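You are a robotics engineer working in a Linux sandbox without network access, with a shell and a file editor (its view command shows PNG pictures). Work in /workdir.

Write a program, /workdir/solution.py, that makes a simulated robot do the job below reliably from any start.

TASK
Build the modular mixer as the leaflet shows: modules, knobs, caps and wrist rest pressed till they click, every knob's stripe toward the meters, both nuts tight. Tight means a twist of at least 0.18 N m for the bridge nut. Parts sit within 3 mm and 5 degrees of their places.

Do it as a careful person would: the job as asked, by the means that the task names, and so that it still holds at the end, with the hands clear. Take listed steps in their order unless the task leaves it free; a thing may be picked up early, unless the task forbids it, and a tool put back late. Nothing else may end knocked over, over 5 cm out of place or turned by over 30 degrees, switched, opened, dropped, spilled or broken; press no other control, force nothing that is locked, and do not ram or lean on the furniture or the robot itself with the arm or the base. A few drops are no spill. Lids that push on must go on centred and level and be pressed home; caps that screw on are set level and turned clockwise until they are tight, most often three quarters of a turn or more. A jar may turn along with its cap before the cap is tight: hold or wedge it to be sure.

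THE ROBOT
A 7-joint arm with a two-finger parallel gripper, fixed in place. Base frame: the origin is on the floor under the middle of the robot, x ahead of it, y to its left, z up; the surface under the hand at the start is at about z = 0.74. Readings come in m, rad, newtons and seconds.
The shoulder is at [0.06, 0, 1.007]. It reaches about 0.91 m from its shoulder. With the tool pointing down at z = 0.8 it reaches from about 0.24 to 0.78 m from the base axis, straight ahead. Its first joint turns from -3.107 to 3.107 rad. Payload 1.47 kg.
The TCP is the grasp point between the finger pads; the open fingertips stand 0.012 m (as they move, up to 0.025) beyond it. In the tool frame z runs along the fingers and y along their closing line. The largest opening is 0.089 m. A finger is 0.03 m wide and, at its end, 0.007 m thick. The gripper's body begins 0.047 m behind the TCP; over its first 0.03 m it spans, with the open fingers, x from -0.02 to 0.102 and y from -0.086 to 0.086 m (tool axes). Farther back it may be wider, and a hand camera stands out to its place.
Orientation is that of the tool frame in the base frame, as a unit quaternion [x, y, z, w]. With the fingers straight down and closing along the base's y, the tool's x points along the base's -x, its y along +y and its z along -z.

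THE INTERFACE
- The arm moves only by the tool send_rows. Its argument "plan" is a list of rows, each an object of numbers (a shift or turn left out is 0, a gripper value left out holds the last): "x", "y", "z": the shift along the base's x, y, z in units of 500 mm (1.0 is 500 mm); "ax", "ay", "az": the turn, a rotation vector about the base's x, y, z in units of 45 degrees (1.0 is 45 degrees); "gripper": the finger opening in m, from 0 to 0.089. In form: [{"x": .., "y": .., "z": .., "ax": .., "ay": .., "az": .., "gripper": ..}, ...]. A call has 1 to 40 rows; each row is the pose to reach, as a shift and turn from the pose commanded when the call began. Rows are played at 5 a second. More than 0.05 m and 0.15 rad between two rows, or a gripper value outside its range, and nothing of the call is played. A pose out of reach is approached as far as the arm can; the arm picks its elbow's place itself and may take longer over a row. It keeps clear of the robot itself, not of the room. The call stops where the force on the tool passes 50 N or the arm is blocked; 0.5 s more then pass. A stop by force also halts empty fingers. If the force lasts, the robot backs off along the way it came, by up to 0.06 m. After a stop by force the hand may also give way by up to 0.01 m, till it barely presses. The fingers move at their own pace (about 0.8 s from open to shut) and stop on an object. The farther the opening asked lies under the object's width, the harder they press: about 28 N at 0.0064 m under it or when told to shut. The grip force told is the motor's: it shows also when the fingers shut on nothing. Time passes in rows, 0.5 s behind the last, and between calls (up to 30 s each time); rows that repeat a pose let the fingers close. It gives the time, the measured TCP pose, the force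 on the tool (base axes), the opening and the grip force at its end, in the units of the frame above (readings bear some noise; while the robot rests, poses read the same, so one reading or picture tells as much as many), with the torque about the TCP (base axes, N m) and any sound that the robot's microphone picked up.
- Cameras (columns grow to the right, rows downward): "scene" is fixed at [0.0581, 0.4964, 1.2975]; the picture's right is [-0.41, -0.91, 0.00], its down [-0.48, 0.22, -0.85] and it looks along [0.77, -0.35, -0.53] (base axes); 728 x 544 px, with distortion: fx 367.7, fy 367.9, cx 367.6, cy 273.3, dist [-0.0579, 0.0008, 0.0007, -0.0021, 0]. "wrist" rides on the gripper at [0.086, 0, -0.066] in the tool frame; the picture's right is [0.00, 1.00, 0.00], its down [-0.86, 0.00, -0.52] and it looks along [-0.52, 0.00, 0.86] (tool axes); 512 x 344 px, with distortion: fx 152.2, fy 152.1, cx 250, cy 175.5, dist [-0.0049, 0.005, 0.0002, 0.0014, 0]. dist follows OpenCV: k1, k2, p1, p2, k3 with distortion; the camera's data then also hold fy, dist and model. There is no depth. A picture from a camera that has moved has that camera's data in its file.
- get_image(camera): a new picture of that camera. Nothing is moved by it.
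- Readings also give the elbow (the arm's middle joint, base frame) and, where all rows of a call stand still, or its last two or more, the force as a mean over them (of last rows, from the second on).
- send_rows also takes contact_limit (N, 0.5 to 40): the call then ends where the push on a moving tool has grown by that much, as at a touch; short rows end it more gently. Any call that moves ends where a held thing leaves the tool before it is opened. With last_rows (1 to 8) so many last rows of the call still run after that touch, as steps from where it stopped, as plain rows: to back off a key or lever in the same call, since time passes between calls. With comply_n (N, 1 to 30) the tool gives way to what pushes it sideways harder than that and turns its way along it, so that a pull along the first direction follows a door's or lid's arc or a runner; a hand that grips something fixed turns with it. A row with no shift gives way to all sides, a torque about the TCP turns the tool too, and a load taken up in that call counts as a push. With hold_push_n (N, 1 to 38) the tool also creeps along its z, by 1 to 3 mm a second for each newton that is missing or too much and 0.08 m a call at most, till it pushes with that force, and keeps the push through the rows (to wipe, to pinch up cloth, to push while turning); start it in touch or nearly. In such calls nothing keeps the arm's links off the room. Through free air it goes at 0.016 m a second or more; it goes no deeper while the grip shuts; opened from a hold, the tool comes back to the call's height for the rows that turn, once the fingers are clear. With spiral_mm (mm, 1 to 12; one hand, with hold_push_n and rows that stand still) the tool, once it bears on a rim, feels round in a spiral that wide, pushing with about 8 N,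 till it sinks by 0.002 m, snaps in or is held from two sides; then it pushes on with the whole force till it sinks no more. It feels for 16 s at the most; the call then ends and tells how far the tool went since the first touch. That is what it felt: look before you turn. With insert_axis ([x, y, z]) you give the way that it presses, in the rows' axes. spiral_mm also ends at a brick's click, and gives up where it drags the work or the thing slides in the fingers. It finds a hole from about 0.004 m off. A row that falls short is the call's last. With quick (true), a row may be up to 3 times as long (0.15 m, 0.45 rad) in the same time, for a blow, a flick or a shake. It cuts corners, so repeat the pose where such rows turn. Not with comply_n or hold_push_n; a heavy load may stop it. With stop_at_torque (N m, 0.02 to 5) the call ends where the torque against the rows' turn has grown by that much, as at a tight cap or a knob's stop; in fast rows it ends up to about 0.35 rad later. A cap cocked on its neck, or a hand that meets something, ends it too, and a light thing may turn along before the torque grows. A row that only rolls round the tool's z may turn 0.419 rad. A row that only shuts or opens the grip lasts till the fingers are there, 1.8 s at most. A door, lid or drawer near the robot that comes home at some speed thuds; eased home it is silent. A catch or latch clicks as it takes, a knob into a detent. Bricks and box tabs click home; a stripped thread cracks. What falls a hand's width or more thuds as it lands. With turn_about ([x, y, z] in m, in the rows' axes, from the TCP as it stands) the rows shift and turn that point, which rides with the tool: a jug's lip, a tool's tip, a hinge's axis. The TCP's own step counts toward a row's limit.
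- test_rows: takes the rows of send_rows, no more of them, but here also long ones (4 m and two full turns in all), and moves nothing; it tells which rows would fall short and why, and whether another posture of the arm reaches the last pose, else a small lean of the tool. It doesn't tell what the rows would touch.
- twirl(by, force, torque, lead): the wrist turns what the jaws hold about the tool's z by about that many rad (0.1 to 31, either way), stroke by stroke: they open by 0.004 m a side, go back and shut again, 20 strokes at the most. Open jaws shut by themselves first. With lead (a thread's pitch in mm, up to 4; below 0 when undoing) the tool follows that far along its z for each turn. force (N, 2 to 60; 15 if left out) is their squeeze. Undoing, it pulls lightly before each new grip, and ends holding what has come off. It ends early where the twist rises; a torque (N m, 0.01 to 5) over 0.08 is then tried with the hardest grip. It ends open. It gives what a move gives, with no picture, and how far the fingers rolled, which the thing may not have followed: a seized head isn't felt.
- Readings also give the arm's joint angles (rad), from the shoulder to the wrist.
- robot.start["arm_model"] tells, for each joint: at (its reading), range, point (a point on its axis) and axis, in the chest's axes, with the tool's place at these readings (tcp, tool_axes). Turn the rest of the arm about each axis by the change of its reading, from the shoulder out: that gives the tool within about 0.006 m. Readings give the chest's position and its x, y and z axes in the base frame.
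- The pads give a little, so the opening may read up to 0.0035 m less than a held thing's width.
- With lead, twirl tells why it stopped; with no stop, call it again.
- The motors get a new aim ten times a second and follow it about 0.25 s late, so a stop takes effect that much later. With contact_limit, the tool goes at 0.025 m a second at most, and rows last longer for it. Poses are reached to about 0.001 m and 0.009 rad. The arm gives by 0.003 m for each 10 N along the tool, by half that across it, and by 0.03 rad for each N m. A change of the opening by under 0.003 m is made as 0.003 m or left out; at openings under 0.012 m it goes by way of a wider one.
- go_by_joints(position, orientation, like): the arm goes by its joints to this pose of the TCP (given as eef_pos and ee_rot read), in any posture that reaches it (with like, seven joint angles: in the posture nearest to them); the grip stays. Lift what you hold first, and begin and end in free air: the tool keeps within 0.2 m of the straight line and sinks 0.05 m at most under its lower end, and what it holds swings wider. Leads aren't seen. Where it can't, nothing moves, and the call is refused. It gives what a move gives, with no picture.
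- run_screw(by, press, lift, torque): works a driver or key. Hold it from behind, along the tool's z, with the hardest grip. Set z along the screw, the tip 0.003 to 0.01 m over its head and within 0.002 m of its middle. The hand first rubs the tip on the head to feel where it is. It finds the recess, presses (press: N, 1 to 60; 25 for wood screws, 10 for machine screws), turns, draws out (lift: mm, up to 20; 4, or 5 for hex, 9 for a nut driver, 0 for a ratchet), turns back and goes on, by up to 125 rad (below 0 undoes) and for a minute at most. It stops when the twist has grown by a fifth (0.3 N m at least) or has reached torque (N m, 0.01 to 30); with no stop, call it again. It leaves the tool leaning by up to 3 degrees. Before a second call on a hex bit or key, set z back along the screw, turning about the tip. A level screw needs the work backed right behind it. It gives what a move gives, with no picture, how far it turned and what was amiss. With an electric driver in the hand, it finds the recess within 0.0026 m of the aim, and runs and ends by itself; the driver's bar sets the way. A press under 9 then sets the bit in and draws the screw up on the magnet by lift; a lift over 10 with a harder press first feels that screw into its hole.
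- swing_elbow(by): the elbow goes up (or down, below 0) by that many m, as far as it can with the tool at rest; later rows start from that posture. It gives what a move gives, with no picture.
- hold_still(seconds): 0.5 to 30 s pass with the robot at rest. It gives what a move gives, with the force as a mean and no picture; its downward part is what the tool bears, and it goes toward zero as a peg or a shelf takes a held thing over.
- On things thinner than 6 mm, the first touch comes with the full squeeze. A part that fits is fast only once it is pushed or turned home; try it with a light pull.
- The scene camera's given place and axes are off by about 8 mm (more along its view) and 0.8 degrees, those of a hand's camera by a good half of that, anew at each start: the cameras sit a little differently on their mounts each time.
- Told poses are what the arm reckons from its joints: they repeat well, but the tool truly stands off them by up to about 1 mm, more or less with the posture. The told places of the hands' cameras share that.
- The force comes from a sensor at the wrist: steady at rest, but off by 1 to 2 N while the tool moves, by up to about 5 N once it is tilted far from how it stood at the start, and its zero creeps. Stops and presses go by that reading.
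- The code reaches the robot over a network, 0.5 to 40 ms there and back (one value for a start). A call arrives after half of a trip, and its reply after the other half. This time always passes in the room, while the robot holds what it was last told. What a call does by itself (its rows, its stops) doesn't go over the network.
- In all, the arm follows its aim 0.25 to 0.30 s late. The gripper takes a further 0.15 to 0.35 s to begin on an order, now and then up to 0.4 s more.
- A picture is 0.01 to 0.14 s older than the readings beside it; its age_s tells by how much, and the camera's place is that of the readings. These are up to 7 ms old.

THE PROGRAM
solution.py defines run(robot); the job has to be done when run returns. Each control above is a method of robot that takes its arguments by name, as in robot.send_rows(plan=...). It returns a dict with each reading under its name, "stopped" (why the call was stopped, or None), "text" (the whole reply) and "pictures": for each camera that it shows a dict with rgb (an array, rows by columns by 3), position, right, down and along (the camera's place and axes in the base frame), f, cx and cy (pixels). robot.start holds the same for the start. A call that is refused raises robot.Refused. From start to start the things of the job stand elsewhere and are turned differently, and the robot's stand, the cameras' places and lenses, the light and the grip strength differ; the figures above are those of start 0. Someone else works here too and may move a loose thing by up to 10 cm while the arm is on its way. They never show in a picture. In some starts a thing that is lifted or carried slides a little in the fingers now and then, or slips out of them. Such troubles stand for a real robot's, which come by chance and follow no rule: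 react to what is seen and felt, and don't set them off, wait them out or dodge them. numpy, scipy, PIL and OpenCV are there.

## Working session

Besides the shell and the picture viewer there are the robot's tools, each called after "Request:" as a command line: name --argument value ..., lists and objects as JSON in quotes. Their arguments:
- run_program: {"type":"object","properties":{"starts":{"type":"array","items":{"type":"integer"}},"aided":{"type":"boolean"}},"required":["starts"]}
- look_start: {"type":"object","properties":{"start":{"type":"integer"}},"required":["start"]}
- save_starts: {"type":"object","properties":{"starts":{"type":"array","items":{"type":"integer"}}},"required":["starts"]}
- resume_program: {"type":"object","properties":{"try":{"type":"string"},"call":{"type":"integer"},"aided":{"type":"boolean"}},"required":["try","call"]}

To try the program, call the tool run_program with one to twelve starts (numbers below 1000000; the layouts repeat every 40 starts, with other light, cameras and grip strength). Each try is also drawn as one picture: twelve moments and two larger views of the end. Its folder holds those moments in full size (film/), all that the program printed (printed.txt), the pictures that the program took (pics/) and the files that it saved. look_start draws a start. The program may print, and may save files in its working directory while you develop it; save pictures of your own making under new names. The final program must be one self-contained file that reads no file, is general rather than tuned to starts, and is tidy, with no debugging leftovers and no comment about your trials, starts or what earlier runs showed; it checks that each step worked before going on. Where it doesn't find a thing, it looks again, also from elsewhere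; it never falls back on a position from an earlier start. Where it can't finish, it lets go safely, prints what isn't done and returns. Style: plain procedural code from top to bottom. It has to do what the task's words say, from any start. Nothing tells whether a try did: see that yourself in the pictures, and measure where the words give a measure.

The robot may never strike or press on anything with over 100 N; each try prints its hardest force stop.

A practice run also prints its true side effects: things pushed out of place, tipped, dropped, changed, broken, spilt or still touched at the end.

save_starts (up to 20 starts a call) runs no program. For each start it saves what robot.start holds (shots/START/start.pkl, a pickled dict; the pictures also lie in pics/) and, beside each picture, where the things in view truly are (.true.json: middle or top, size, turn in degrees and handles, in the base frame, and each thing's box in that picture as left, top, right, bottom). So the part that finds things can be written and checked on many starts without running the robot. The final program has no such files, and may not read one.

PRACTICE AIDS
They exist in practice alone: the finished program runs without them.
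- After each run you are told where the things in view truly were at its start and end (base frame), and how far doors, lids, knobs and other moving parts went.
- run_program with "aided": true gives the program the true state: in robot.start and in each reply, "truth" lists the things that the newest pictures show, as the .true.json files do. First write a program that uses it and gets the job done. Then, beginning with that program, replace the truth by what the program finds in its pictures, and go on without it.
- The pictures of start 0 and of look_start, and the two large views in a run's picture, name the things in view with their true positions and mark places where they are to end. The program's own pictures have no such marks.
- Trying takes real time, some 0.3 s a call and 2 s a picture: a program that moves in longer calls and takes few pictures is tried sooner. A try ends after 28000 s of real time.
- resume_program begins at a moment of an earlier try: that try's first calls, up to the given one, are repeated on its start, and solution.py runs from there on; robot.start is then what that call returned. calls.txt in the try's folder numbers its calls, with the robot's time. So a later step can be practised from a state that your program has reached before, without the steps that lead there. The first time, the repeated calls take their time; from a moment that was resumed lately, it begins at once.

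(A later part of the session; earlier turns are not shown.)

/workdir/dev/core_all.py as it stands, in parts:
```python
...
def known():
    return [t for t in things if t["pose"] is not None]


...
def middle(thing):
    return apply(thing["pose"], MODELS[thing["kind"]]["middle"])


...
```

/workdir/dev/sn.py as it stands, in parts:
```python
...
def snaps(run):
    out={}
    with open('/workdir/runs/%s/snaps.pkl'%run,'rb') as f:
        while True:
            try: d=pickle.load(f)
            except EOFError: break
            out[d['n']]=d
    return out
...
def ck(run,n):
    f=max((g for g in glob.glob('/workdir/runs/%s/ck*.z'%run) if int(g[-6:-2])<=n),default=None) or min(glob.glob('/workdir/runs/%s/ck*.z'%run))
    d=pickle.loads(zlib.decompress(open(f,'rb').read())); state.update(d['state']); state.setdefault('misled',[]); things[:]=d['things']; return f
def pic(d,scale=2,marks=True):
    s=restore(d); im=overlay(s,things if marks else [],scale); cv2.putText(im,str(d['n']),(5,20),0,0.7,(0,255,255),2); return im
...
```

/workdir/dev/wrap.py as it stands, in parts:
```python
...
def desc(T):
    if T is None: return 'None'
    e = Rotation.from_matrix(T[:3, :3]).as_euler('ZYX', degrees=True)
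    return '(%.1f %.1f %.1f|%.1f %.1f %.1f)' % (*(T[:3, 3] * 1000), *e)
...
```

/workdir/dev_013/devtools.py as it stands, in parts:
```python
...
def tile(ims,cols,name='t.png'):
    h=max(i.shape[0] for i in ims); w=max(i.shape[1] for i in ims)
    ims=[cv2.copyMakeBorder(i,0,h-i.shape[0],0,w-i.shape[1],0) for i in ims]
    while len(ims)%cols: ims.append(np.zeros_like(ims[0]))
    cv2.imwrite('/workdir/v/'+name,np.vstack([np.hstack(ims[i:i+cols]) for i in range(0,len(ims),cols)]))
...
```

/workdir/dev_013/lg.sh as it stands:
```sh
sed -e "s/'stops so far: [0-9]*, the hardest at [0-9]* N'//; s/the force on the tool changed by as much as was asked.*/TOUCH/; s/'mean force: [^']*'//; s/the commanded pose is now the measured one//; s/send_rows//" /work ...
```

```bash
cd /workdir; cat dev/lg.sh; sh dev/lg.sh 019_start140 428 445 170; echo ......; sh dev/lg.sh 019_start140 462 586 150 | grep -v "^  #.*F\[-\?0\.[0-9] -\?0\.[0-9] -\?[01]\.[0-9]\].*joints allow" | cut -c1-230
```

```text
#!/bin/sh
# lg.sh RUN from to : compact log between call numbers
awk -v a=${2:-0} -v b=${3:-99999} '{ if (match($0,/^  #[0-9]+/)) n=substr($0,4,RLENGTH-3)+0; if (n>=a && n<=b) print }' /workdir/runs/$1/log.txt | sed -e 's/ joints allow a turn about the tool.s z of: \[[^]]*\]//' -e 's/; the commanded pose now lies.*//' -e "s/'contact_limit': /cl/; s/'hold_push_n': /hp/; s/ j7 [-0-9.]* j3 [-0-9.]*//; s/ j7 [-0-9.]*//; s/^ *//" | cut -c1-${4:-200}
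#428 2 t897 p[642.3 67.1 838.4] F[0.0 -0.3 -0.2] Tz-0.01 w0.0 g0
#429 4 t898 p[647.3 -42.4 838.0] F[-0.3 0.3 0.1] Tz-0.02 w0.0 g0
#430 5{cl3} t899 p[647.6 -42.5 836.1] F[-0.5 -0.5 1.1] Tz0.00 w0.0 g0 stopped in row 3: TOUCH
#431 6{hp26} t901 p[654.0 -43.2 833.5] F[0.2 -0.4 23.3] Tz-0.04 w1.2 g2
#432 6{hp33} t903 p[654.3 -43.2 833.5] F[-5.2 0.5 33.5] Tz-0.01 w0.4 g1
#433 6{hp38} t904 p[655.1 -43.2 833.1] F[-6.4 1.2 38.7] Tz0.03 w0.0 g0
#434 2 t905 p[647.0 -42.1 835.6] F[-0.6 -0.5 0.5] Tz-0.01 w0.0 g0
tamp rest18.None 6.6
PRESS rest18.None False 
ADVANCE rest18.None tries 1 call 434
#435 9 t908 p[642.5 -33.1 900.5] F[-0.4 -0.3 0.3] Tz-0.01 w88.9 g0
#437 25 t914 p[620.2 49.7 900.3] F[0.0 -0.6 0.1] Tz-0.01 w88.9 g0
confirm @438 rest18.None True 0.75 (642.9 16.1 788.9|92.1 1.2 1.0) moved 4.8 
inspect rest18.None (642.9 16.1 788.9|92.1 1.2 1.0) 
PLAN rest18.None cost 0.35 w30 tilt 2 spin -1.6 land (544.0 200.0 740.0|172.1 0.0 0.0) side [ 0.  0. -1.] 0.5s
#439 10 t918 p[643.4 15.8 852.8] F[-0.6 -0.4 0.1] Tz-0.01 w76.8 g0
confirm @440 rest18.None True 0.67 (642.8 16.1 788.9|92.0 1.2 1.0) moved 0.1 
#441 2 t919 p[643.3 15.8 852.9] F[-0.5 -0.4 0.2] Tz-0.01 w41.7 g0
#442 3 t920 p[643.7 15.2 841.9] F[-0.3 -0.4 0.4] Tz-0.01 w41.7 g0
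#443 6{cl6} t922 p[643.4 15.9 817.4] F[-0.2 -0.1 0.3] Tz-0.01 w41.7 g0
#444 3 t924 p[643.3 15.9 817.5] F[-0.5 -0.1 0.6] Tz-0.01 w30.0 g28
#445 19 t928 p[544.4 199.3 785.3] F[-0.4 -0.1 -0.2] Tz0.00 w30.0 g28
......
#463 2 t966 p[644.8 12.0 825.6] F[-0.3 -0.3 -0.2] Tz0.00 w30.0 g28
#464 2 t967 p[644.8 12.1 825.6] F[-0.2 -0.2 -0.1] Tz0.00 w30.0 g28
#465 2 t968 p[643.3 11.8 826.4] F[-0.1 -0.2 -0.5] Tz-0.01 w30.0 g28
#466 2 t969 p[644.8 11.9 825.9] F[-0.4 0.0 -0.4] Tz-0.01 w30.0 g28
lined True (-0.1 -0.2 11.9|0.2 0.0 0.1)
#467 9{cl3} t971 p[645.4 11.9 822.8] F[-1.1 -0.2 0.7] Tz-0.02 w30.0 g28 stopped in row 5: TOUCH
above 8.8
#468 6{hp8} t972 p[645.8 11.9 822.8] F[-1.4 -0.2 7.5] Tz0.01 w30.0 g28
above 8.8
#469 6{hp8, 'spiral_mm': np.int64(3)} t978 p[643.2 12.9 816.1] F[-1.0 -0.2 1.5] Tz-0.01 w30.0 g28 the tool went since the first touch: [-0.0026, 0.000
above 2.1
FEED rest18.None True
#470 3 t979 p[643.2 12.9 816.1] F[-0.4 -0.3 0.1] Tz0.00 w39.4 g0
#471 4 t981 p[643.7 12.5 856.3] F[0.0 -0.4 0.3] Tz-0.01 w39.4 g0
#472 2 t982 p[643.6 12.4 855.8] F[-0.4 -0.2 0.6] Tz-0.01 w39.4 g0
#473 2 t983 p[644.6 11.4 855.8] F[-0.3 0.0 0.2] Tz0.00 w0.0 g21
#474 9{cl3} t985 p[644.6 11.6 829.1] F[-0.6 -0.2 0.8] Tz0.00 w0.0 g20 stopped in row 9: TOUCH
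#475 6{hp26} t987 p[644.9 11.0 827.8] F[-14.9 0.6 26.3] Tz-0.07 w0.0 g22 heard: snap
#476 2 t988 p[645.0 11.0 842.9] F[0.0 0.0 0.2] Tz0.00 w0.0 g20
tamp rest18.None 1.6
PRESS rest18.None True : snap
ADVANCE nut20.gold tries 0 call 476
#477 22 t994 p[341.2 -50.3 819.0] F[-0.1 -0.3 0.4] Tz-0.01 w88.5 g0
confirm @478 nut20.gold True 0.89 (328.6 -93.2 740.0|0.0 -0.0 -0.0) moved 0.0 
inspect nut20.gold (328.6 -93.2 740.0|0.0 -0.0 -0.0) 
PLAN nut20.gold cost 0.30 w26 tilt 0 spin -0.5 seat (87.5 106.5 75.0|-60.0 0.0 0.0) 0.5s
#479 14 t999 p[328.5 -93.8 805.6] F[-0.6 -0.3 -0.1] Tz0.00 w72.5 g0
confirm @480 nut20.gold True 0.92 (328.3 -93.4 740.0|0.0 -0.0 0.0) moved 0.3 
#481 2 t1001 p[328.6 -93.8 805.6] F[-0.3 -0.1 0.0] Tz0.00 w37.4 g0
#482 3 t1002 p[328.5 -94.4 792.9] F[-0.4 -0.3 0.2] Tz0.00 w37.4 g0
#483 6{cl6} t1004 p[328.5 -94.0 771.4] F[-0.2 -0.1 0.5] Tz0.00 w37.4 g0
#484 3 t1005 p[328.5 -94.0 771.4] F[-0.2 0.2 0.7] Tz0.00 w26.1 g29
#485 18 t1008 p[392.3 -7.4 859.4] F[-0.1 -0.1 -0.2] Tz0.00 w0.0 g23 stopped in row 10: the held thing left the tool; 
#486 4 t1009 p[392.3 -7.5 909.2] F[-0.3 -0.3 0.0] Tz0.00 w0.0 g23
LOSE nut20.gold (392.3 -6.8 877.8|17.3 -0.2 -0.1) call 486 by ['advance', 'mount', 'line_up', 'still_held']
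#487 3 t1010 p[392.3 -7.5 909.2] F[-0.2 -0.2 0.0] Tz0.00 w33.9 g0
#488 3 t1012 p[392.5 -7.6 959.3] F[0.0 -0.1 0.0] Tz-0.01 w33.9 g0
lined False 
RECOVER ['nut20.gold'] call 488
#489 17 t1017 p[407.9 34.6 899.8] F[-0.3 0.3 0.2] Tz-0.01 w88.9 g0
#491 20 t1022 p[347.6 -6.3 900.1] F[-0.3 0.0 0.4] Tz0.00 w88.9 g0
#493 20 t1026 p[406.0 -49.3 900.4] F[-0.6 0.0 0.1] Tz0.00 w88.9 g0
FOUND 2s mount (-1.8 -2.4 0.9|0.5 0.2 -0.7) missing []
frame0.None (537.3 8.2 740.0|92.0 -0.0 0.0) ERR[0.3 0.2 -0.5|0.0] tilt 0 mixe
nut20.gold (375.1 51.1 740.0|0.0 0.0 -0.0) 
#495 9 t1031 p[378.9 6.3 847.5] F[-0.1 -0.4 0.4] Tz0.00 w88.9 g0
confirm @496 nut20.gold True 0.84 (374.4 52.5 740.0|-0.0 -0.0 0.0) moved 0.0 
inspect nut20.gold (374.4 52.5 740.0|-0.0 -0.0 0.0) 
ADVANCE nut19.gold tries 0 call 496
#497 18 t1036 p[450.1 7.2 999.7] F[-0.2 -0.1 0.0] Tz-0.01 w88.9 g0
#498 go_by_joints t1038 p[450.2 7.3 1000.5] F[0.0 0.2 0.7] Tz-0.02 w88.9 g0
#499 25 t1043 p[438.0 -335.4 818.1] F[-0.5 -0.2 0.4] Tz0.00 w88.9 g0
confirm @500 nut19.gold True 0.87 (472.9 -364.4 740.0|0.0 0.0 -0.0) moved 0.0 
inspect nut19.gold (472.9 -364.4 740.0|0.0 0.0 -0.0) 
PLAN nut19.gold cost 0.30 w26 tilt 0 spin -0.1 seat (-87.5 106.5 75.0|-60.0 0.0 0.0) 0.5s
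#501 8 t1047 p[471.8 -365.1 805.1] F[-0.2 0.0 0.3] Tz-0.01 w72.9 g0
confirm @502 nut19.gold True 0.92 (473.1 -364.4 740.0|0.0 0.0 -0.0) moved 0.2 
#503 2 t1048 p[471.8 -365.1 805.2] F[0.0 0.1 0.4] Tz-0.01 w37.4 g0
#504 3 t1050 p[471.8 -365.0 792.5] F[0.0 0.1 0.5] Tz0.00 w37.4 g0
#505 2 t1051 p[473.8 -365.1 793.0] F[-0.2 -0.4 0.2] Tz-0.01 w37.4 g0
#506 6{cl6} t1052 p[473.6 -364.8 770.2] F[-0.5 -0.2 0.2] Tz-0.01 w37.4 g0
#507 3 t1054 p[473.6 -364.8 770.3] F[-0.5 0.0 0.6] Tz0.00 w26.1 g28
#508 21 t1056 p[478.1 -265.9 781.8] F[-0.7 -0.3 0.2] Tz-0.01 w0.0 g23 stopped in row 8: the held thing left the tool; 
#509 4 t1057 p[478.2 -265.8 832.7] F[-0.3 0.3 0.1] Tz-0.01 w0.0 g23
LOSE nut19.gold (478.0 -265.0 802.4|9.6 0.2 -0.0) call 509 by ['advance', 'mount', 'line_up', 'still_held']
#510 3 t1059 p[477.9 -265.8 831.8] F[0.1 -0.2 -0.1] Tz0.00 w33.9 g0
#511 3 t1060 p[477.6 -265.9 882.0] F[-0.1 0.0 0.1] Tz-0.01 w33.9 g0
lined False 
RECOVER ['nut19.gold'] call 511
#512 20 t1065 p[513.4 -237.5 900.2] F[-0.3 0.2 0.0] Tz0.00 w88.9 g0
#514 20 t1070 p[440.1 -242.0 900.1] F[0.0 0.1 0.0] Tz-0.02 w88.9 g0
#516 20 t1075 p[468.0 -309.5 899.9] F[-0.5 0.4 0.0] Tz-0.01 w88.9 g0
FOUND 1s mount (-1.8 -2.4 0.9|0.5 0.2 -0.7) missing []
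frame0.None (537.3 8.2 740.0|92.0 -0.0 0.0) ERR[0.3 0.2 -0.5|0.0] tilt 0 mixe
nut19.gold (484.1 -323.3 740.0|-0.0 0.0 0.0) 
#518 10 t1079 p[454.8 -357.5 818.1] F[-0.2 -0.2 -0.1] Tz-0.01 w88.9 g0
confirm @519 nut19.gold True 0.92 (483.6 -323.7 740.0|-0.0 0.0 -0.0) moved 0.0 
inspect nut19.gold (483.6 -323.7 740.0|-0.0 0.0 -0.0) 
ADVANCE nut19.gold tries 2 call 519
#520 6 t1082 p[454.1 -358.1 818.6] F[-0.1 0.1 0.2] Tz-0.01 w88.9 g0
confirm @521 nut19.gold True 0.94 (483.7 -323.9 740.0|-0.0 0.0 0.0) moved 0.0 
inspect nut19.gold (483.7 -323.9 740.0|-0.0 0.0 0.0) 
PLAN nut19.gold cost 0.30 w26 tilt 0 spin -0.1 seat (-87.5 106.5 75.0|-60.0 0.0 0.0) 0.5s
#522 18 t1087 p[483.7 -324.4 805.6] F[-0.1 0.0 0.1] Tz-0.01 w72.9 g0
confirm @523 nut19.gold True 0.92 (483.8 -323.5 740.0|-0.0 0.0 0.0) moved 0.4 
#524 2 t1089 p[484.2 -323.5 805.9] F[-0.3 0.2 0.1] Tz-0.01 w37.8 g0
#525 3 t1090 p[483.9 -323.7 792.4] F[-0.6 0.4 -0.2] Tz-0.01 w37.8 g0
#526 6{cl6} t1092 p[484.2 -324.1 771.0] F[-0.3 0.2 0.3] Tz-0.01 w37.8 g0
#527 3 t1094 p[484.3 -324.1 771.1] F[-0.2 -0.1 0.2] Tz-0.01 w25.4 g28
#528 19 t1098 p[434.7 -83.5 868.4] F[-0.4 0.2 -0.6] Tz-0.01 w25.4 g28
frame @529 0.70 (0.2 0.2 -0.0|0.0 0.0 -0.0) ERR[0.1 0.4 -0.5|0.1] tilt 0 mixe
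grip @529 nut19.gold 0.82 change (-0.2 0.1 -0.2|0.0 0.6 0.2) 
#530 2 t1099 p[435.2 -83.5 860.6] F[-0.6 0.3 -0.7] Tz-0.01 w25.4 g28
#531 2 t1100 p[435.1 -83.6 860.6] F[-0.3 0.4 -0.6] Tz-0.01 w25.4 g28
#532 2 t1101 p[434.4 -84.0 860.4] F[-0.2 0.4 -0.4] Tz-0.01 w25.4 g28
#533 2 t1102 p[435.2 -83.3 860.2] F[-0.1 -0.1 -0.6] Tz-0.01 w25.4 g28
lined True (0.3 0.3 14.0|0.2 0.3 0.3)
#534 10{cl3} t1104 p[434.5 -83.3 855.4] F[-0.3 -0.4 -0.6] Tz-0.01 w25.4 g28 stopped in row 4: TOUCH
above 9.2
#535 6{hp8} t1105 p[434.3 -83.8 852.5] F[-5.2 -1.5 5.7] Tz0.00 w25.4 g28
above 6.3
FEED nut19.gold True
#536 twirl{'by': 20, 'force': 15, 'torque': 0.28, 'lead': 1.0} t1169 p[433.8 -83.8 849.8] F[-0.1 0.0 -0.1] Tz-0.01 w38.2 g0 fingers rolled: 18.326 str
#537 twirl{'by': 20, 'force': 15, 'torque': 0.28, 'lead': 1.0} t1230 p[433.3 -84.0 846.8] F[0.0 0.4 -0.1] Tz-0.01 w38.2 g0 fingers rolled: 15.708 stro
#538 twirl{'by': 20, 'force': 15, 'torque': 0.28, 'lead': 1.0} t1265 p[434.4 -83.6 846.3] F[-0.2 -0.4 -0.3] Tz-0.01 w38.2 g0 fingers rolled: 4.067 str
#539 2 t1266 p[434.4 -83.1 876.5] F[-0.3 0.1 -0.1] Tz-0.01 w38.2 g0
#540 2 t1267 p[434.4 -83.1 876.3] F[-0.2 0.0 -0.1] Tz-0.01 w38.2 g0
#541 2 t1268 p[434.0 -83.8 876.1] F[0.2 -0.1 0.2] Tz-0.01 w0.0 g23
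#542 7{cl3} t1270 p[433.7 -84.1 856.7] F[-0.5 0.4 0.9] Tz-0.01 w0.0 g22 stopped in row 7: TOUCH
#543 6{hp4} t1272 p[434.0 -84.1 856.7] F[-1.0 0.4 3.1] Tz0.00 w0.0 g23
#544 2 t1273 p[433.7 -83.7 885.2] F[0.2 0.1 -0.2] Tz-0.02 w0.0 g22
tamp nut19.gold 0.8
ADVANCE nut20.gold tries 2 call 544
#545 13 t1278 p[340.3 22.1 817.2] F[-0.3 0.4 0.1] Tz-0.01 w88.9 g0
confirm @546 nut20.gold True 0.80 (374.9 52.9 740.0|-0.0 0.0 0.0) moved 0.1 
inspect nut20.gold (374.9 52.9 740.0|-0.0 0.0 0.0) 
PLAN nut20.gold cost 0.32 w26 tilt 12 spin -0.2 land (352.0 56.0 740.0|-0.0 0.0 0.0) side [ 0.  0. -1.] 0.6s
#547 11 t1282 p[370.2 52.4 803.6] F[-0.3 -0.3 -0.1] Tz-0.01 w72.9 g0
confirm @548 nut20.gold True 0.60 (376.2 52.8 740.0|-0.0 0.0 0.0) moved 1.3 
#549 2 t1283 p[371.7 52.5 803.6] F[0.0 0.1 0.1] Tz-0.02 w37.8 g0
#550 3 t1284 p[371.7 52.5 792.1] F[-0.2 -0.5 0.1] Tz-0.01 w37.8 g0
#551 6{cl6} t1286 p[372.1 52.4 768.5] F[0.4 -0.1 0.1] Tz-0.02 w37.8 g0
#552 3 t1288 p[372.1 52.5 768.5] F[-0.1 0.0 0.4] Tz-0.02 w26.1 g28
#553 7 t1290 p[347.6 55.7 786.5] F[-0.2 0.0 -0.4] Tz-0.02 w26.1 g28
#554 12{cl3} t1293 p[348.2 55.7 768.5] F[-0.3 0.3 0.5] Tz-0.01 w26.1 g28 stopped in row 12: TOUCH
#555 3 t1294 p[348.2 55.7 768.5] F[-0.3 -0.1 -0.3] Tz-0.01 w35.1 g0
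#556 4 t1296 p[347.9 55.9 808.5] F[-0.3 0.0 -0.2] Tz-0.02 w35.1 g0
ADVANCE nut20.gold tries 3 call 556
#557 7 t1298 p[307.0 57.2 818.5] F[0.2 -0.2 -0.1] Tz-0.02 w88.9 g0
confirm @558 nut20.gold True 0.76 (351.6 57.0 740.0|-0.0 -0.0 0.0) moved 0.0 
inspect nut20.gold (351.6 57.0 740.0|-0.0 -0.0 0.0) 
PLAN nut20.gold cost 0.39 w26 tilt 0 spin 2.2 seat (87.5 106.5 75.0|180.0 0.0 0.0) 0.3s
#559 24 t1305 p[351.0 55.6 805.6] F[0.0 0.0 0.1] Tz-0.02 w72.9 g0
confirm @560 nut20.gold True 0.70 (348.6 58.7 740.0|-0.0 -0.0 0.0) moved 3.5 
#561 2 t1307 p[348.7 57.6 805.6] F[0.1 0.1 -0.1] Tz-0.02 w37.8 g0
#562 3 t1308 p[348.8 57.9 793.0] F[-0.3 -0.1 0.2] Tz-0.01 w37.8 g0
#563 6{cl6} t1310 p[348.2 58.1 770.7] F[0.0 0.1 0.3] Tz-0.01 w37.8 g0
#564 3 t1311 p[348.3 58.2 770.8] F[0.2 0.3 0.2] Tz0.00 w25.4 g29
#565 18 t1315 p[428.1 91.1 868.0] F[-0.3 -0.1 -0.6] Tz-0.02 w25.4 g28
frame @566 0.71 (0.2 -0.3 -0.0|0.0 -0.0 0.0) ERR[0.4 0.6 -0.5|0.1] tilt 0 mixe
grip @566 nut20.gold 0.61 change (0.3 -0.0 0.7|0.0 0.2 -0.3) 
#567 2 t1317 p[427.4 91.0 860.8] F[0.0 0.3 -0.6] Tz-0.01 w25.4 g28
#568 2 t1318 p[428.1 91.9 860.4] F[0.0 0.1 -0.2] Tz-0.01 w25.4 g28
#569 2 t1319 p[428.0 92.0 860.3] F[-0.1 -0.2 -0.3] Tz-0.01 w25.4 g28
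#570 2 t1320 p[428.1 92.2 860.0] F[0.1 0.0 -0.3] Tz-0.01 w25.4 g28
lined True (-0.4 0.1 13.4|-0.2 -0.3 -0.1)
#571 10{cl3} t1321 p[428.5 91.6 855.8] F[-0.3 0.0 0.3] Tz-0.01 w25.4 g28 stopped in row 5: TOUCH
above 9.2
#572 6{hp8} t1323 p[429.6 91.9 856.0] F[-1.3 -1.1 7.2] Tz-0.01 w25.4 g28
above 9.4
#573 6{hp8, 'spiral_mm': np.int64(3)} t1327 p[430.0 94.2 846.1] F[-0.1 0.3 0.2] Tz0.00 w25.4 g28 the tool went since the first touch: [0.0004, 0.0022,
above -0.5
FEED nut20.gold True
#574 twirl{'by': 20, 'force': 15, 'torque': 0.28, 'lead': 1.0} t1390 p[427.8 92.3 846.7] F[-0.2 0.2 0.0] Tz-0.02 w38.2 g0 fingers rolled: 19.024 strok
#575 twirl{'by': 20, 'force': 15, 'torque': 0.28, 'lead': 1.0} t1452 p[426.6 92.6 845.9] F[0.1 -0.3 0.1] Tz-0.02 w38.2 g0 fingers rolled: 15.708 strok
#576 twirl{'by': 20, 'force': 15, 'torque': 0.28, 'lead': 1.0} t1514 p[428.2 92.5 847.2] F[0.4 -0.4 0.2] Tz-0.03 w38.2 g0 fingers rolled: 15.708 strok
#577 twirl{'by': 20, 'force': 15, 'torque': 0.28, 'lead': 1.0} t1575 p[427.4 92.4 847.0] F[0.1 -0.5 -0.1] Tz-0.03 w38.2 g0 fingers rolled: 15.708 stro
#578 twirl{'by': 20, 'force': 15, 'torque': 0.28, 'lead': 1.0} t1636 p[427.9 91.8 847.1] F[0.3 0.1 -0.6] Tz-0.03 w38.2 g0 fingers rolled: 15.708 strok
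#579 twirl{'by': 20, 'force': 15, 'torque': 0.28, 'lead': 1.0} t1697 p[427.4 92.2 848.0] F[0.2 -0.2 -0.1] Tz-0.03 w38.2 g0 fingers rolled: 15.708 stro
#580 2 t1698 p[426.6 91.7 877.7] F[0.2 -0.2 -0.1] Tz-0.03 w38.2 g0
#581 2 t1699 p[426.7 91.7 877.6] F[0.4 -0.2 -0.1] Tz-0.03 w38.2 g0
#582 2 t1701 p[427.4 91.1 877.6] F[0.2 0.0 0.0] Tz-0.04 w0.0 g23
#583 8{cl3} t1703 p[427.3 91.0 856.8] F[-0.4 -0.4 0.9] Tz-0.03 w0.0 g22 stopped in row 8: TOUCH
#584 6{hp4} t1704 p[427.5 91.1 856.7] F[-1.1 -0.6 4.5] Tz-0.03 w0.0 g22
#585 2 t1705 p[427.5 91.3 885.2] F[0.5 -0.4 -0.1] Tz-0.04 w0.0 g23
tamp nut20.gold 0.9
#586 27 t1712 p[440.0 94.0 998.8] F[0.3 -0.4 0.0] Tz-0.02 w88.9 g0
```

```bash
cd /workdir; sh dev/lg.sh 019_start164 140 368 170 | grep -v "^  #" | grep -v "^      above\|^lined\|^FEED\|^PRESS\|^frame\|^grip" | cut -c1-170 | head -90
```

```text
#140 10{cl3} t302 p[572.4 48.7 816.8] F[-0.9 -0.1 0.6] Tz-0.02 w18.0 g28 stopped in row 9: TOUCH
above 1.2
#141 6{hp14} t304 p[572.4 48.3 815.5] F[-8.2 -0.4 14.8] Tz-0.01 w18.0 g28 heard: snap
#142 3 t306 p[572.3 48.4 815.5] F[-1.0 -0.2 0.1] Tz-0.01 w27.2 g0
#143 4 t307 p[571.8 49.1 848.5] F[-1.4 -0.6 -0.4] Tz-0.03 w27.2 g0
ADVANCE knob6.red tries 0 call 143
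#144 11 t312 p[513.2 -44.6 819.2] F[-1.3 -0.2 -0.1] Tz-0.01 w88.8 g0
confirm @145 knob6.red True 0.99 (549.9 -68.7 740.0|47.8 -0.0 -0.0) moved 0.0 ERR[-0.1 1.3 -0.0|1.8] tilt 0 push
inspect knob6.red (549.9 -68.7 740.0|47.8 -0.0 -0.0) ERR[-0.1 1.3 -0.0|1.8] tilt 0 push
PLAN knob6.red cost 0.39 w18 tilt 0 spin 2.2 seat (66.0 60.0 46.2|0.0 0.0 0.0) 0.2s
#146 25 t318 p[551.0 -69.7 804.1] F[-1.1 -0.3 -0.3] Tz-0.02 w64.8 g0
confirm @147 knob6.red True 0.92 (549.4 -68.3 740.0|47.2 0.0 -0.0) moved 0.6 ERR[-0.6 1.7 -0.0|1.2] tilt 0 push
#148 2 t320 p[550.2 -69.2 804.2] F[-1.1 -0.3 -0.3] Tz-0.02 w30.0 g0
#149 2 t320 p[550.4 -69.3 795.6] F[-1.0 -0.2 0.0] Tz-0.02 w30.0 g0
#150 7{cl6} t322 p[550.2 -68.9 769.6] F[-0.9 -0.2 0.0] Tz-0.01 w30.0 g0
#151 3 t324 p[550.2 -68.8 769.6] F[-0.8 -0.1 0.0] Tz-0.01 w0.0 g23
LOSE knob6.red (549.4 -68.3 740.0|47.2 0.0 0.1) call 151 by ['build', 'advance', 'pick', 'still_held']
#152 3 t326 p[550.2 -68.9 769.6] F[-0.9 -0.3 0.0] Tz-0.01 w26.0 g0
#153 3 t327 p[550.1 -69.3 819.5] F[-1.0 -0.1 0.0] Tz-0.01 w26.0 g0
RECOVER ['knob6.red'] call 153
#154 37 t335 p[570.4 -29.1 900.3] F[-1.0 -0.4 -0.1] Tz-0.02 w88.8 g0
#156 20 t340 p[506.1 -63.6 900.0] F[-0.8 -0.1 -0.1] Tz-0.01 w88.8 g0
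#158 20 t344 p[559.1 -113.5 900.0] F[-1.0 0.1 -0.1] Tz0.00 w88.8 g0
FOUND 2s mount (3.8 1.5 -7.5|0.3 -0.5 -0.2) missing []
knob6.red (595.4 -146.7 740.0|44.7 -0.0 0.0) ERR[-0.6 1.3 0.0|-0.3] tilt 0 push
#160 11 t349 p[581.6 -190.2 819.1] F[-1.0 -0.3 -0.1] Tz-0.01 w88.8 g0
confirm @161 knob6.red True 0.91 (595.8 -147.2 740.0|45.1 -0.0 -0.0) moved 0.1 ERR[-0.2 0.8 0.0|0.1] tilt 0 push
inspect knob6.red (595.8 -147.2 740.0|45.1 -0.0 -0.0) ERR[-0.2 0.8 0.0|0.1] tilt 0 push
ADVANCE knob12.blue tries 0 call 161
#162 18 t355 p[373.7 -29.5 819.3] F[-1.0 -0.2 0.2] Tz-0.02 w88.8 g0
confirm @163 knob12.blue True 0.86 (373.5 16.2 740.0|-179.7 0.0 -0.0) moved 0.0 ERR[-0.5 1.2 -0.0|0.3] tilt 0 push
inspect knob12.blue (373.5 16.2 740.0|-179.7 0.0 -0.0) ERR[-0.5 1.2 -0.0|0.3] tilt 0 push
PLAN knob12.blue cost 0.33 w18 tilt 0 spin -1.2 seat (-66.0 26.0 46.2|0.0 0.0 0.0) 0.2s
#164 26 t361 p[374.0 14.8 804.3] F[-1.0 -0.2 0.0] Tz0.00 w64.8 g0
confirm @165 knob12.blue True 0.99 (373.7 14.9 740.0|-179.7 0.0 -0.0) moved 1.3 ERR[-0.3 -0.1 -0.0|0.3] tilt 0 push
#166 2 t363 p[374.7 14.3 804.3] F[-1.1 -0.1 0.1] Tz-0.01 w30.0 g0
#167 2 t364 p[374.7 13.4 795.0] F[-1.0 -0.2 -0.1] Tz-0.01 w30.0 g0
#168 2 t365 p[374.3 15.0 795.0] F[-1.1 -0.1 -0.1] Tz-0.01 w30.0 g0
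#169 7{cl6} t367 p[374.7 15.3 769.5] F[-1.0 -0.2 0.1] Tz-0.01 w30.0 g0
#170 3 t368 p[374.8 15.3 769.6] F[-0.9 -0.1 0.5] Tz-0.01 w18.0 g27
#171 21 t373 p[565.1 179.3 839.1] F[-0.9 -0.1 0.0] Tz-0.02 w18.0 g28
#173 2 t374 p[566.4 180.1 831.3] F[-0.8 0.0 0.1] Tz-0.02 w18.0 g28
#174 2 t375 p[565.4 180.9 831.5] F[-1.0 -0.3 0.0] Tz-0.01 w18.0 g28
#175 10{cl3} t378 p[566.1 181.0 817.6] F[-1.0 0.0 1.2] Tz-0.01 w18.0 g28 stopped in row 10: TOUCH
above 1.4
#176 6{hp14} t380 p[566.4 180.7 816.1] F[-8.1 -2.4 13.9] Tz0.00 w18.0 g28 heard: snap
#177 3 t382 p[566.4 180.7 816.1] F[-1.0 0.0 0.2] Tz-0.01 w27.2 g0
#178 4 t383 p[565.7 180.7 848.7] F[-1.0 0.2 0.1] Tz-0.02 w27.2 g0
ADVANCE knob5.red tries 0 call 178
#179 17 t389 p[571.0 -66.6 819.4] F[-0.8 0.0 0.1] Tz-0.01 w88.8 g0
confirm @180 knob5.red True 0.97 (615.6 -66.6 740.0|47.8 -0.0 -0.0) moved 0.0 ERR[-0.4 1.4 -0.0|-0.2] tilt 0 push
inspect knob5.red (615.6 -66.6 740.0|47.8 -0.0 -0.0) ERR[-0.4 1.4 -0.0|-0.2] tilt 0 push
PLAN knob5.red cost 0.39 w18 tilt 0 spin 2.1 seat (66.0 60.0 46.2|0.0 0.0 0.0) 0.2s
#181 21 t395 p[616.6 -67.2 804.1] F[-1.1 0.1 0.2] Tz-0.01 w64.8 g0
confirm @182 knob5.red True 0.92 (615.0 -66.1 740.0|48.0 -0.0 -0.0) moved 0.8 ERR[-1.0 1.9 -0.0|0.0] tilt 0 push
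#183 2 t396 p[615.9 -66.6 804.3] F[-0.8 0.0 0.0] Tz-0.02 w30.0 g0
#184 2 t397 p[616.1 -66.4 795.0] F[-1.0 0.1 0.0] Tz-0.01 w30.0 g0
#185 7{cl6} t399 p[616.5 -66.3 769.4] F[-0.9 0.0 0.4] Tz-0.02 w30.0 g0
#186 3 t400 p[616.5 -66.3 769.4] F[-1.1 0.0 0.3] Tz-0.02 w18.0 g28
#187 25 t406 p[605.8 50.6 838.9] F[-1.2 0.0 0.2] Tz-0.01 w18.0 g28
#189 2 t407 p[606.7 50.2 831.7] F[-0.8 0.1 0.1] Tz-0.02 w18.0 g28
#190 2 t408 p[607.6 49.7 831.5] F[-0.9 -0.1 0.3] Tz-0.01 w18.0 g28
#191 2 t409 p[606.7 50.0 831.4] F[-0.9 0.3 0.3] Tz-0.01 w18.0 g28
#192 10{cl3} t411 p[606.9 49.8 824.2] F[-1.1 -0.1 0.1] Tz-0.02 w18.0 g28 stopped in row 6: TOUCH
above 7.7
#193 6{hp8} t412 p[606.9 49.7 816.5] F[-5.4 -0.5 8.6] Tz-0.01 w18.0 g27
above 0.0
#194 6{hp14} t414 p[606.4 49.6 815.7] F[-8.3 -0.5 13.0] Tz-0.01 w18.0 g28 heard: snap
#195 3 t416 p[606.4 49.6 815.7] F[-1.0 0.0 0.3] Tz-0.01 w27.2 g0
#196 4 t418 p[606.6 49.7 848.8] F[-1.0 0.0 0.0] Tz-0.02 w27.2 g0
ADVANCE knob11.blue tries 0 call 196
#197 25 t425 p[531.1 -206.1 819.1] F[-0.9 0.1 0.0] Tz-0.01 w88.8 g0
confirm @198 knob11.blue True 0.94 (558.8 -240.9 740.0|116.5 0.0 0.0) moved 0.0 ERR[-0.2 1.1 -0.0|-0.5] tilt 0 push
inspect knob11.blue (558.8 -240.9 740.0|116.5 0.0 0.0) ERR[-0.2 1.1 -0.0|-0.5] tilt 0 push
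PLAN knob11.blue cost 0.37 w18 tilt 0 spin -1.8 seat (-22.0 26.0 46.2|0.0 0.0 0.0) 0.2s
#199 16 t430 p[560.2 -241.2 803.6] F[-0.7 0.0 0.0] Tz-0.02 w64.8 g0
confirm @200 knob11.blue True 0.97 (557.8 -242.0 740.0|116.6 0.0 0.0) moved 1.5 ERR[-1.2 -0.0 -0.0|-0.4] tilt 0 push
#201 2 t431 p[559.6 -242.1 803.8] F[-0.8 -0.1 0.1] Tz-0.01 w30.0 g0
#202 2 t432 p[558.2 -242.4 794.9] F[-0.8 0.0 0.1] Tz-0.01 w30.0 g0
#203 7{cl6} t434 p[559.0 -242.5 769.2] F[-0.9 0.0 0.1] Tz-0.01 w30.0 g0
#204 3 t436 p[559.1 -242.6 769.3] F[-0.9 -0.2 0.5] Tz-0.01 w18.0 g28
#205 26 t442 p[567.8 136.8 838.2] F[-0.9 0.1 0.0] Tz-0.01 w18.0 g27
#207 2 t443 p[568.5 137.3 830.3] F[-1.0 0.2 0.0] Tz-0.01 w18.0 g28
#208 2 t444 p[568.7 137.6 830.6] F[-0.8 0.2 -0.2] Tz-0.02 w18.0 g27
#209 2 t445 p[568.9 137.3 830.6] F[-1.1 -0.1 -0.1] Tz-0.01 w18.0 g28
#210 2 t446 p[569.0 137.3 830.5] F[-1.1 0.1 0.0] Tz-0.01 w18.0 g28
#211 10{cl3} t448 p[569.1 137.3 817.2] F[-0.7 0.5 1.0] Tz-0.03 w18.0 g28 stopped in row 9: TOUCH
above 1.3
#212 6{hp14} t450 p[569.2 137.5 815.8] F[-6.9 -0.7 14.8] Tz-0.01 w18.0 g28 heard: snap
#213 3 t452 p[569.2 137.5 815.7] F[-1.2 0.0 0.0] Tz-0.01 w27.2 g0
```

```bash
cd /workdir; sh dev/lg.sh 019_start164 265 368 140 | grep -v "^#\|^above\|^lined\|^FEED\|^PRESS\|^frame\|^grip\|^inspect" | head -24; sh dev/lg.sh 019_start140 408 431 150; python3 dev/sn.py 1.0 019_start164 300 019_start140 546r 558r 566r
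```

```text
ADVANCE knob6.red tries 2 call 270
confirm @272 knob6.red True 1.00 (595.7 -147.2 740.0|44.9 0.0 -0.0) moved 0.0 ERR[-0.3 0.8 0.0|-0.1] tilt 0 push
PLAN knob6.red cost 0.40 w18 tilt 0 spin 2.2 seat (-22.0 60.0 46.2|0.0 0.0 0.0) 0.2s
confirm @274 knob6.red True 0.90 (595.3 -146.2 740.0|45.0 0.0 -0.0) moved 1.0 ERR[-0.7 1.8 0.0|0.0] tilt 0 push
ADVANCE knob6.red tries 3 call 279
confirm @281 knob6.red True 0.93 (595.4 -147.1 740.0|44.9 -0.0 -0.0) moved 0.0 ERR[-0.6 0.9 0.0|-0.1] tilt 0 push
PLAN knob6.red cost 0.40 w18 tilt 0 spin 2.2 seat (-22.0 60.0 46.2|0.0 0.0 0.0) 0.2s
confirm @283 knob6.red True 0.90 (595.5 -146.5 740.0|45.1 -0.0 -0.0) moved 0.6 ERR[-0.5 1.5 0.0|0.1] tilt 0 push
ADVANCE knob6.red tries 4 call 287
confirm @289 knob6.red True 0.94 (595.7 -147.4 740.0|46.0 -0.0 -0.0) moved 0.0 ERR[-0.3 0.6 0.0|1.0] tilt 0 push
PLAN knob6.red cost 0.40 w18 tilt 0 spin 2.2 seat (-22.0 60.0 46.2|0.0 0.0 0.0) 0.2s
confirm @291 knob6.red True 0.91 (595.3 -146.4 740.0|45.7 -0.0 -0.0) moved 1.1 ERR[-0.7 1.6 0.0|0.7] tilt 0 push
ADVANCE knob6.red tries 5 call 295
confirm @297 knob6.red True 0.92 (595.7 -147.1 740.0|44.0 -0.0 -0.0) moved 0.2 ERR[-0.3 0.9 0.0|-1.0] tilt 0 push
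PLAN knob6.red cost 0.40 w18 tilt 0 spin 2.2 seat (-22.0 60.0 46.2|0.0 0.0 0.0) 0.2s
confirm @299 knob6.red True 0.92 (595.5 -146.5 740.0|44.2 -0.0 -0.0) moved 0.6 ERR[-0.5 1.5 0.0|-0.8] tilt 0 push
ADVANCE knob6.red tries 6 call 303
confirm @305 knob6.red True 0.92 (595.5 -147.2 740.0|46.6 -0.0 -0.0) moved 0.1 ERR[-0.5 0.8 0.0|1.6] tilt 0 push
PLAN knob6.red cost 0.40 w18 tilt 0 spin 2.3 seat (-22.0 60.0 46.2|0.0 0.0 0.0) 0.2s
confirm @307 knob6.red True 0.91 (595.3 -146.4 740.0|45.8 -0.0 -0.0) moved 0.8 ERR[-0.7 1.6 0.0|0.8] tilt 0 push
ADVANCE knob6.red tries 7 call 311
confirm @313 knob6.red True 0.91 (595.4 -147.1 740.0|46.6 -0.0 -0.0) moved 0.1 ERR[-0.6 0.9 0.0|1.6] tilt 0 push
PLAN knob6.red cost 0.40 w18 tilt 0 spin 2.3 seat (-22.0 60.0 46.2|0.0 0.0 0.0) 0.2s
confirm @315 knob6.red True 0.90 (595.3 -146.7 740.0|46.0 -0.0 -0.0) moved 0.4 ERR[-0.7 1.3 0.0|1.0] tilt 0 push
#408 9{cl3} t857 p[644.4 11.6 821.7] F[-0.8 0.1 0.8] Tz-0.03 w30.0 g28 stopped in row 4: TOUCH
above 8.1
#409 6{hp8} t859 p[644.6 11.6 821.6] F[-4.1 0.2 7.5] Tz0.01 w30.0 g28
above 8.0
#410 6{hp8, 'spiral_mm': np.int64(3)} t870 p[645.4 11.0 818.6] F[0.0 -0.1 1.4] Tz-0.03 w30.0 g28 the tool went since the first touch: [0.0007, -0.0006
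above 5.0
#411 6{hp8} t871 p[645.8 11.2 818.4] F[-3.5 -0.1 7.4] Tz-0.04 w30.0 g28
above 4.8
FEED rest18.None True
#412 3 t874 p[645.7 11.3 818.4] F[-0.4 -0.1 0.1] Tz-0.02 w39.4 g0
#413 4 t875 p[645.4 10.8 854.2] F[0.0 -0.1 0.4] Tz-0.02 w39.4 g0
#414 2 t876 p[645.6 10.8 854.0] F[0.0 -0.1 0.4] Tz-0.01 w39.4 g0
#415 2 t877 p[645.1 12.1 853.9] F[-0.3 -0.6 0.3] Tz-0.02 w0.0 g20
#416 9{cl3} t879 p[645.5 12.5 833.3] F[-0.3 -0.2 0.8] Tz-0.02 w0.0 g21 stopped in row 7: TOUCH
#417 6{hp26} t881 p[648.5 12.7 833.5] F[-5.9 1.4 25.4] Tz-0.05 w0.0 g20
#418 6{hp33} t882 p[650.1 12.4 833.8] F[-6.8 1.8 32.2] Tz0.02 w0.0 g21
#419 6{hp38} t884 p[654.4 11.9 833.4] F[-0.2 0.1 3.3] Tz-0.01 w0.0 g0 stopped in row 5: the force on the tool passed its limit at 50 N (the readings a
#420 2 t885 p[654.1 11.6 863.2] F[-0.1 -0.2 0.2] Tz-0.01 w0.0 g0
tamp rest18.None 6.9
#421 2 t886 p[654.0 11.5 862.9] F[-0.2 -0.5 0.1] Tz-0.01 w0.0 g0
#422 3 t887 p[642.7 67.4 862.6] F[-0.5 -0.1 0.4] Tz-0.02 w0.0 g0
#423 11{cl3} t890 p[642.5 67.3 831.1] F[-1.1 0.0 1.4] Tz-0.02 w0.0 g0 stopped in row 10: TOUCH
#424 6{hp26} t891 p[644.2 67.4 830.5] F[-11.6 0.6 26.3] Tz-0.12 w0.8 g3
#425 6{hp33} t893 p[644.5 67.5 830.4] F[-15.6 0.4 33.3] Tz-0.17 w1.2 g4
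#426 6{hp38} t895 p[644.7 67.6 830.3] F[-18.1 0.7 38.5] Tz-0.21 w1.6 g5
#427 2 t896 p[642.2 67.0 837.2] F[-0.1 -0.5 0.3] Tz-0.01 w0.0 g0
tamp rest18.None 3.8
#428 2 t897 p[642.3 67.1 838.4] F[0.0 -0.3 -0.2] Tz-0.01 w0.0 g0
#429 4 t898 p[647.3 -42.4 838.0] F[-0.3 0.3 0.1] Tz-0.02 w0.0 g0
#430 5{cl3} t899 p[647.6 -42.5 836.1] F[-0.5 -0.5 1.1] Tz0.00 w0.0 g0 stopped in row 3: TOUCH
#431 6{hp26} t901 p[654.0 -43.2 833.5] F[0.2 -0.4 23.3] Tz-0.04 w1.2 g2
```

View /workdir/v/t.png

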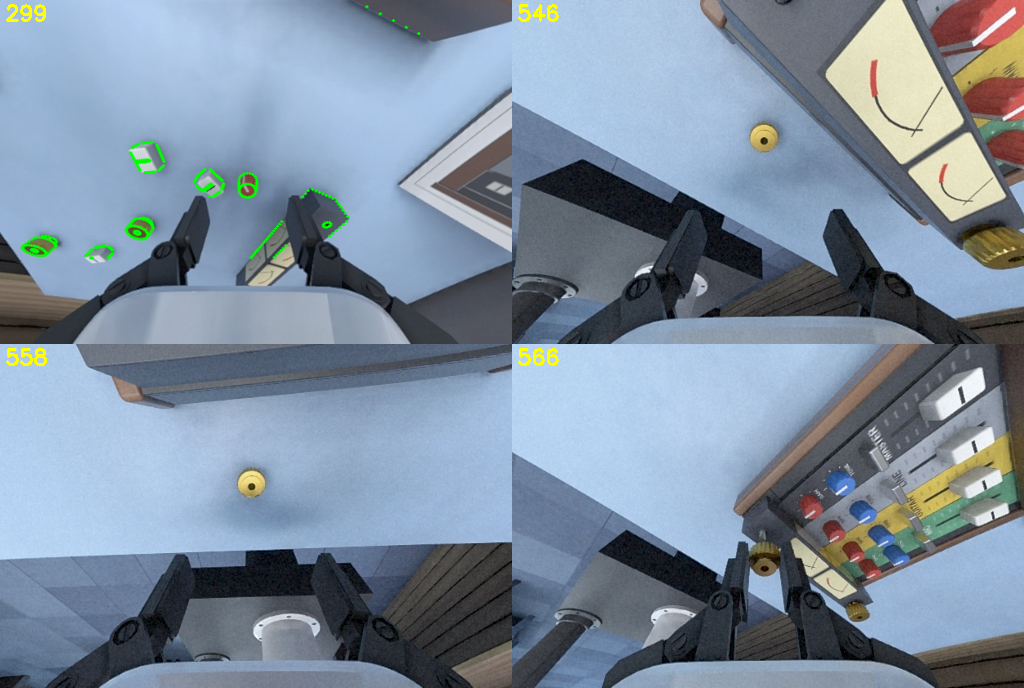

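```bash
cd /workdir; sh dev/lg.sh 019_start164 272 287 150; export OMP_NUM_THREADS=1; python3 dev/h1.py rest 018 019 015 | cut -c1-150 | head -50; for f in runs/01[589]*/log.txt; do grep -B1 "FEED rest" $f | grep above | awk '{printf $2" "}'; done; echo; grep -h "tamp rest" runs/01[589]*/log.txt | awk '{printf $3" "}'
```

```text
#273 27 t588 p[596.5 -146.8 805.5] F[-1.1 0.1 0.5] Tz-0.01 w64.8 g0
confirm @274 knob6.red True 0.90 (595.3 -146.2 740.0|45.0 0.0 -0.0) moved 1.0 ERR[-0.7 1.8 0.0|0.0] tilt 0 push
#275 2 t590 p[595.6 -146.3 804.5] F[-0.9 -0.3 0.3] Tz-0.01 w30.0 g0
#276 2 t590 p[595.3 -145.7 796.1] F[-0.9 0.0 0.4] Tz-0.01 w30.0 g0
#277 2 t591 p[596.3 -147.4 796.0] F[-1.1 -0.2 0.4] Tz0.00 w30.0 g0
#278 7{cl6} t593 p[597.2 -147.2 773.5] F[-1.0 0.0 1.1] Tz-0.02 w30.0 g0 stopped in row 7: TOUCH
#279 2 t594 p[595.7 -146.4 795.0] F[-1.0 -0.1 0.5] Tz-0.02 w30.0 g0
ADVANCE knob6.red tries 3 call 279
#280 11 t598 p[581.5 -188.9 819.5] F[-0.9 -0.1 0.3] Tz-0.01 w88.8 g0
confirm @281 knob6.red True 0.93 (595.4 -147.1 740.0|44.9 -0.0 -0.0) moved 0.0 ERR[-0.6 0.9 0.0|-0.1] tilt 0 push
inspect knob6.red (595.4 -147.1 740.0|44.9 -0.0 -0.0) ERR[-0.6 0.9 0.0|-0.1] tilt 0 push
PLAN knob6.red cost 0.40 w18 tilt 0 spin 2.2 seat (-22.0 60.0 46.2|0.0 0.0 0.0) 0.2s
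#282 11 t601 p[596.1 -147.1 804.1] F[-1.0 0.0 0.6] Tz-0.02 w64.8 g0
confirm @283 knob6.red True 0.90 (595.5 -146.5 740.0|45.1 -0.0 -0.0) moved 0.6 ERR[-0.5 1.5 0.0|0.1] tilt 0 push
#284 2 t603 p[596.1 -147.1 804.4] F[-1.0 0.1 0.6] Tz-0.02 w30.0 g0
#285 2 t604 p[595.8 -146.7 795.1] F[-0.9 -0.3 0.3] Tz-0.01 w30.0 g0
#286 7{cl6} t606 p[596.7 -146.9 773.6] F[-1.2 0.2 1.2] Tz-0.02 w30.0 g0 stopped in row 7: TOUCH
#287 2 t607 p[595.9 -146.6 794.7] F[-1.1 0.1 0.6] Tz-0.02 w30.0 g0
ADVANCE knob6.red tries 4 call 287
2.2 1.4 1.7 1.4 1.8 1.9 2.2 1.2 1.0 1.8 4.5 4.5 1.9 2.0 1.6 3.3 2.6 4.8 2.2 0.9 1.6 4.8 2.1 1.4 0.6 2.6 3.1 1.4 2.6 0.8 0.9 1.4 
1.2 1.9 1.6 1.4 1.6 1.3 1.6 1.6 1.3 0.9 1.8 1.9 2.0 2.0 1.7 1.6 1.4 1.7 1.6 1.7 2.1 6.9 3.8 6.6 1.6 1.9 2.0 1.5 1.6 1.6 1.4 0.4 1.9 1.4 Traceback (most recent call last):
  File "/workdir/dev/h1.py", line 5, in <module>
    log=open(run+'/log.txt').read().split('\n'); run=run.split('/')[-1]; ck(run,0); F=things[0]['pose']; R=F[:3,:3]
                                                                         ~~^^^^^^^
  File "<string>", line 20, in ck
ValueError: min() iterable argument is empty
```

```bash
cd /workdir; export OMP_NUM_THREADS=1; cat > /tmp/a.py <<'E'
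exec(open('/workdir/dev/sn.py').read())
run='019_start164'; S=snaps(run); ck(run,290); 
for t in known():
    if np.linalg.norm(middle(t)[:2]-(0.595,-0.147))<0.16: print(t['kind'],desc(t['pose']))
print(desc(S[299]['shot']['tool']))
print([(u['name'],u['centre'],u['yaw'],u['tilt']) for u in S[299]['truth'] if 'cap' in u['name']])
print([(u['name'],u['centre'],u['yaw'],u['tilt']) for u in S[274]['truth'] if 'cap' in u['name']])
print([(u['name'],u['centre'],u['yaw'],u['tilt']) for u in S[161]['truth'] if 'cap' in u['name']])
ims=[pic(S[n],1.3,m) for n,m in ((272,True),(274,True),(297,True),(363,True)) if n in S]
tile(ims,2)
E
python3 /tmp/a.py; ls runs/019_start164/film
```

```text
knob (595.5 -146.5 740.0 | 45.1 -0.0 -0.0)
cap (558.2 -158.6 740.0 | -118.5 0.0 -0.0)
cap (498.6 -151.3 740.0 | 26.8 -0.0 0.0)
bridge (672.0 -236.1 740.0 | -94.8 -0.0 -0.0)
nut (493.2 -256.6 740.0 | -0.0 0.0 0.0)
(596.0 -146.6 803.6 | 111.6 -0.1 -179.9)
[('fader cap', [0.561, -0.16, 0.748], 56.0, 0), ('fader cap', [0.498, -0.153, 0.748], -152.0, 0)]
[('fader cap', [0.559, -0.16, 0.748], 57.0, 0), ('fader cap', [0.498, -0.153, 0.748], -152.0, 0)]
[('fader cap', [0.559, -0.16, 0.748], 57.0, 0), ('fader cap', [0.498, -0.153, 0.748], -152.0, 0)]
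00_0s.png
01_27s.png
02_101s.png
03_126s.png
04_162s.png
05_208s.png
06_264s.png
07_335s.png
08_416s.png
09_500s.png
10_622s.png
11_735s.png
```

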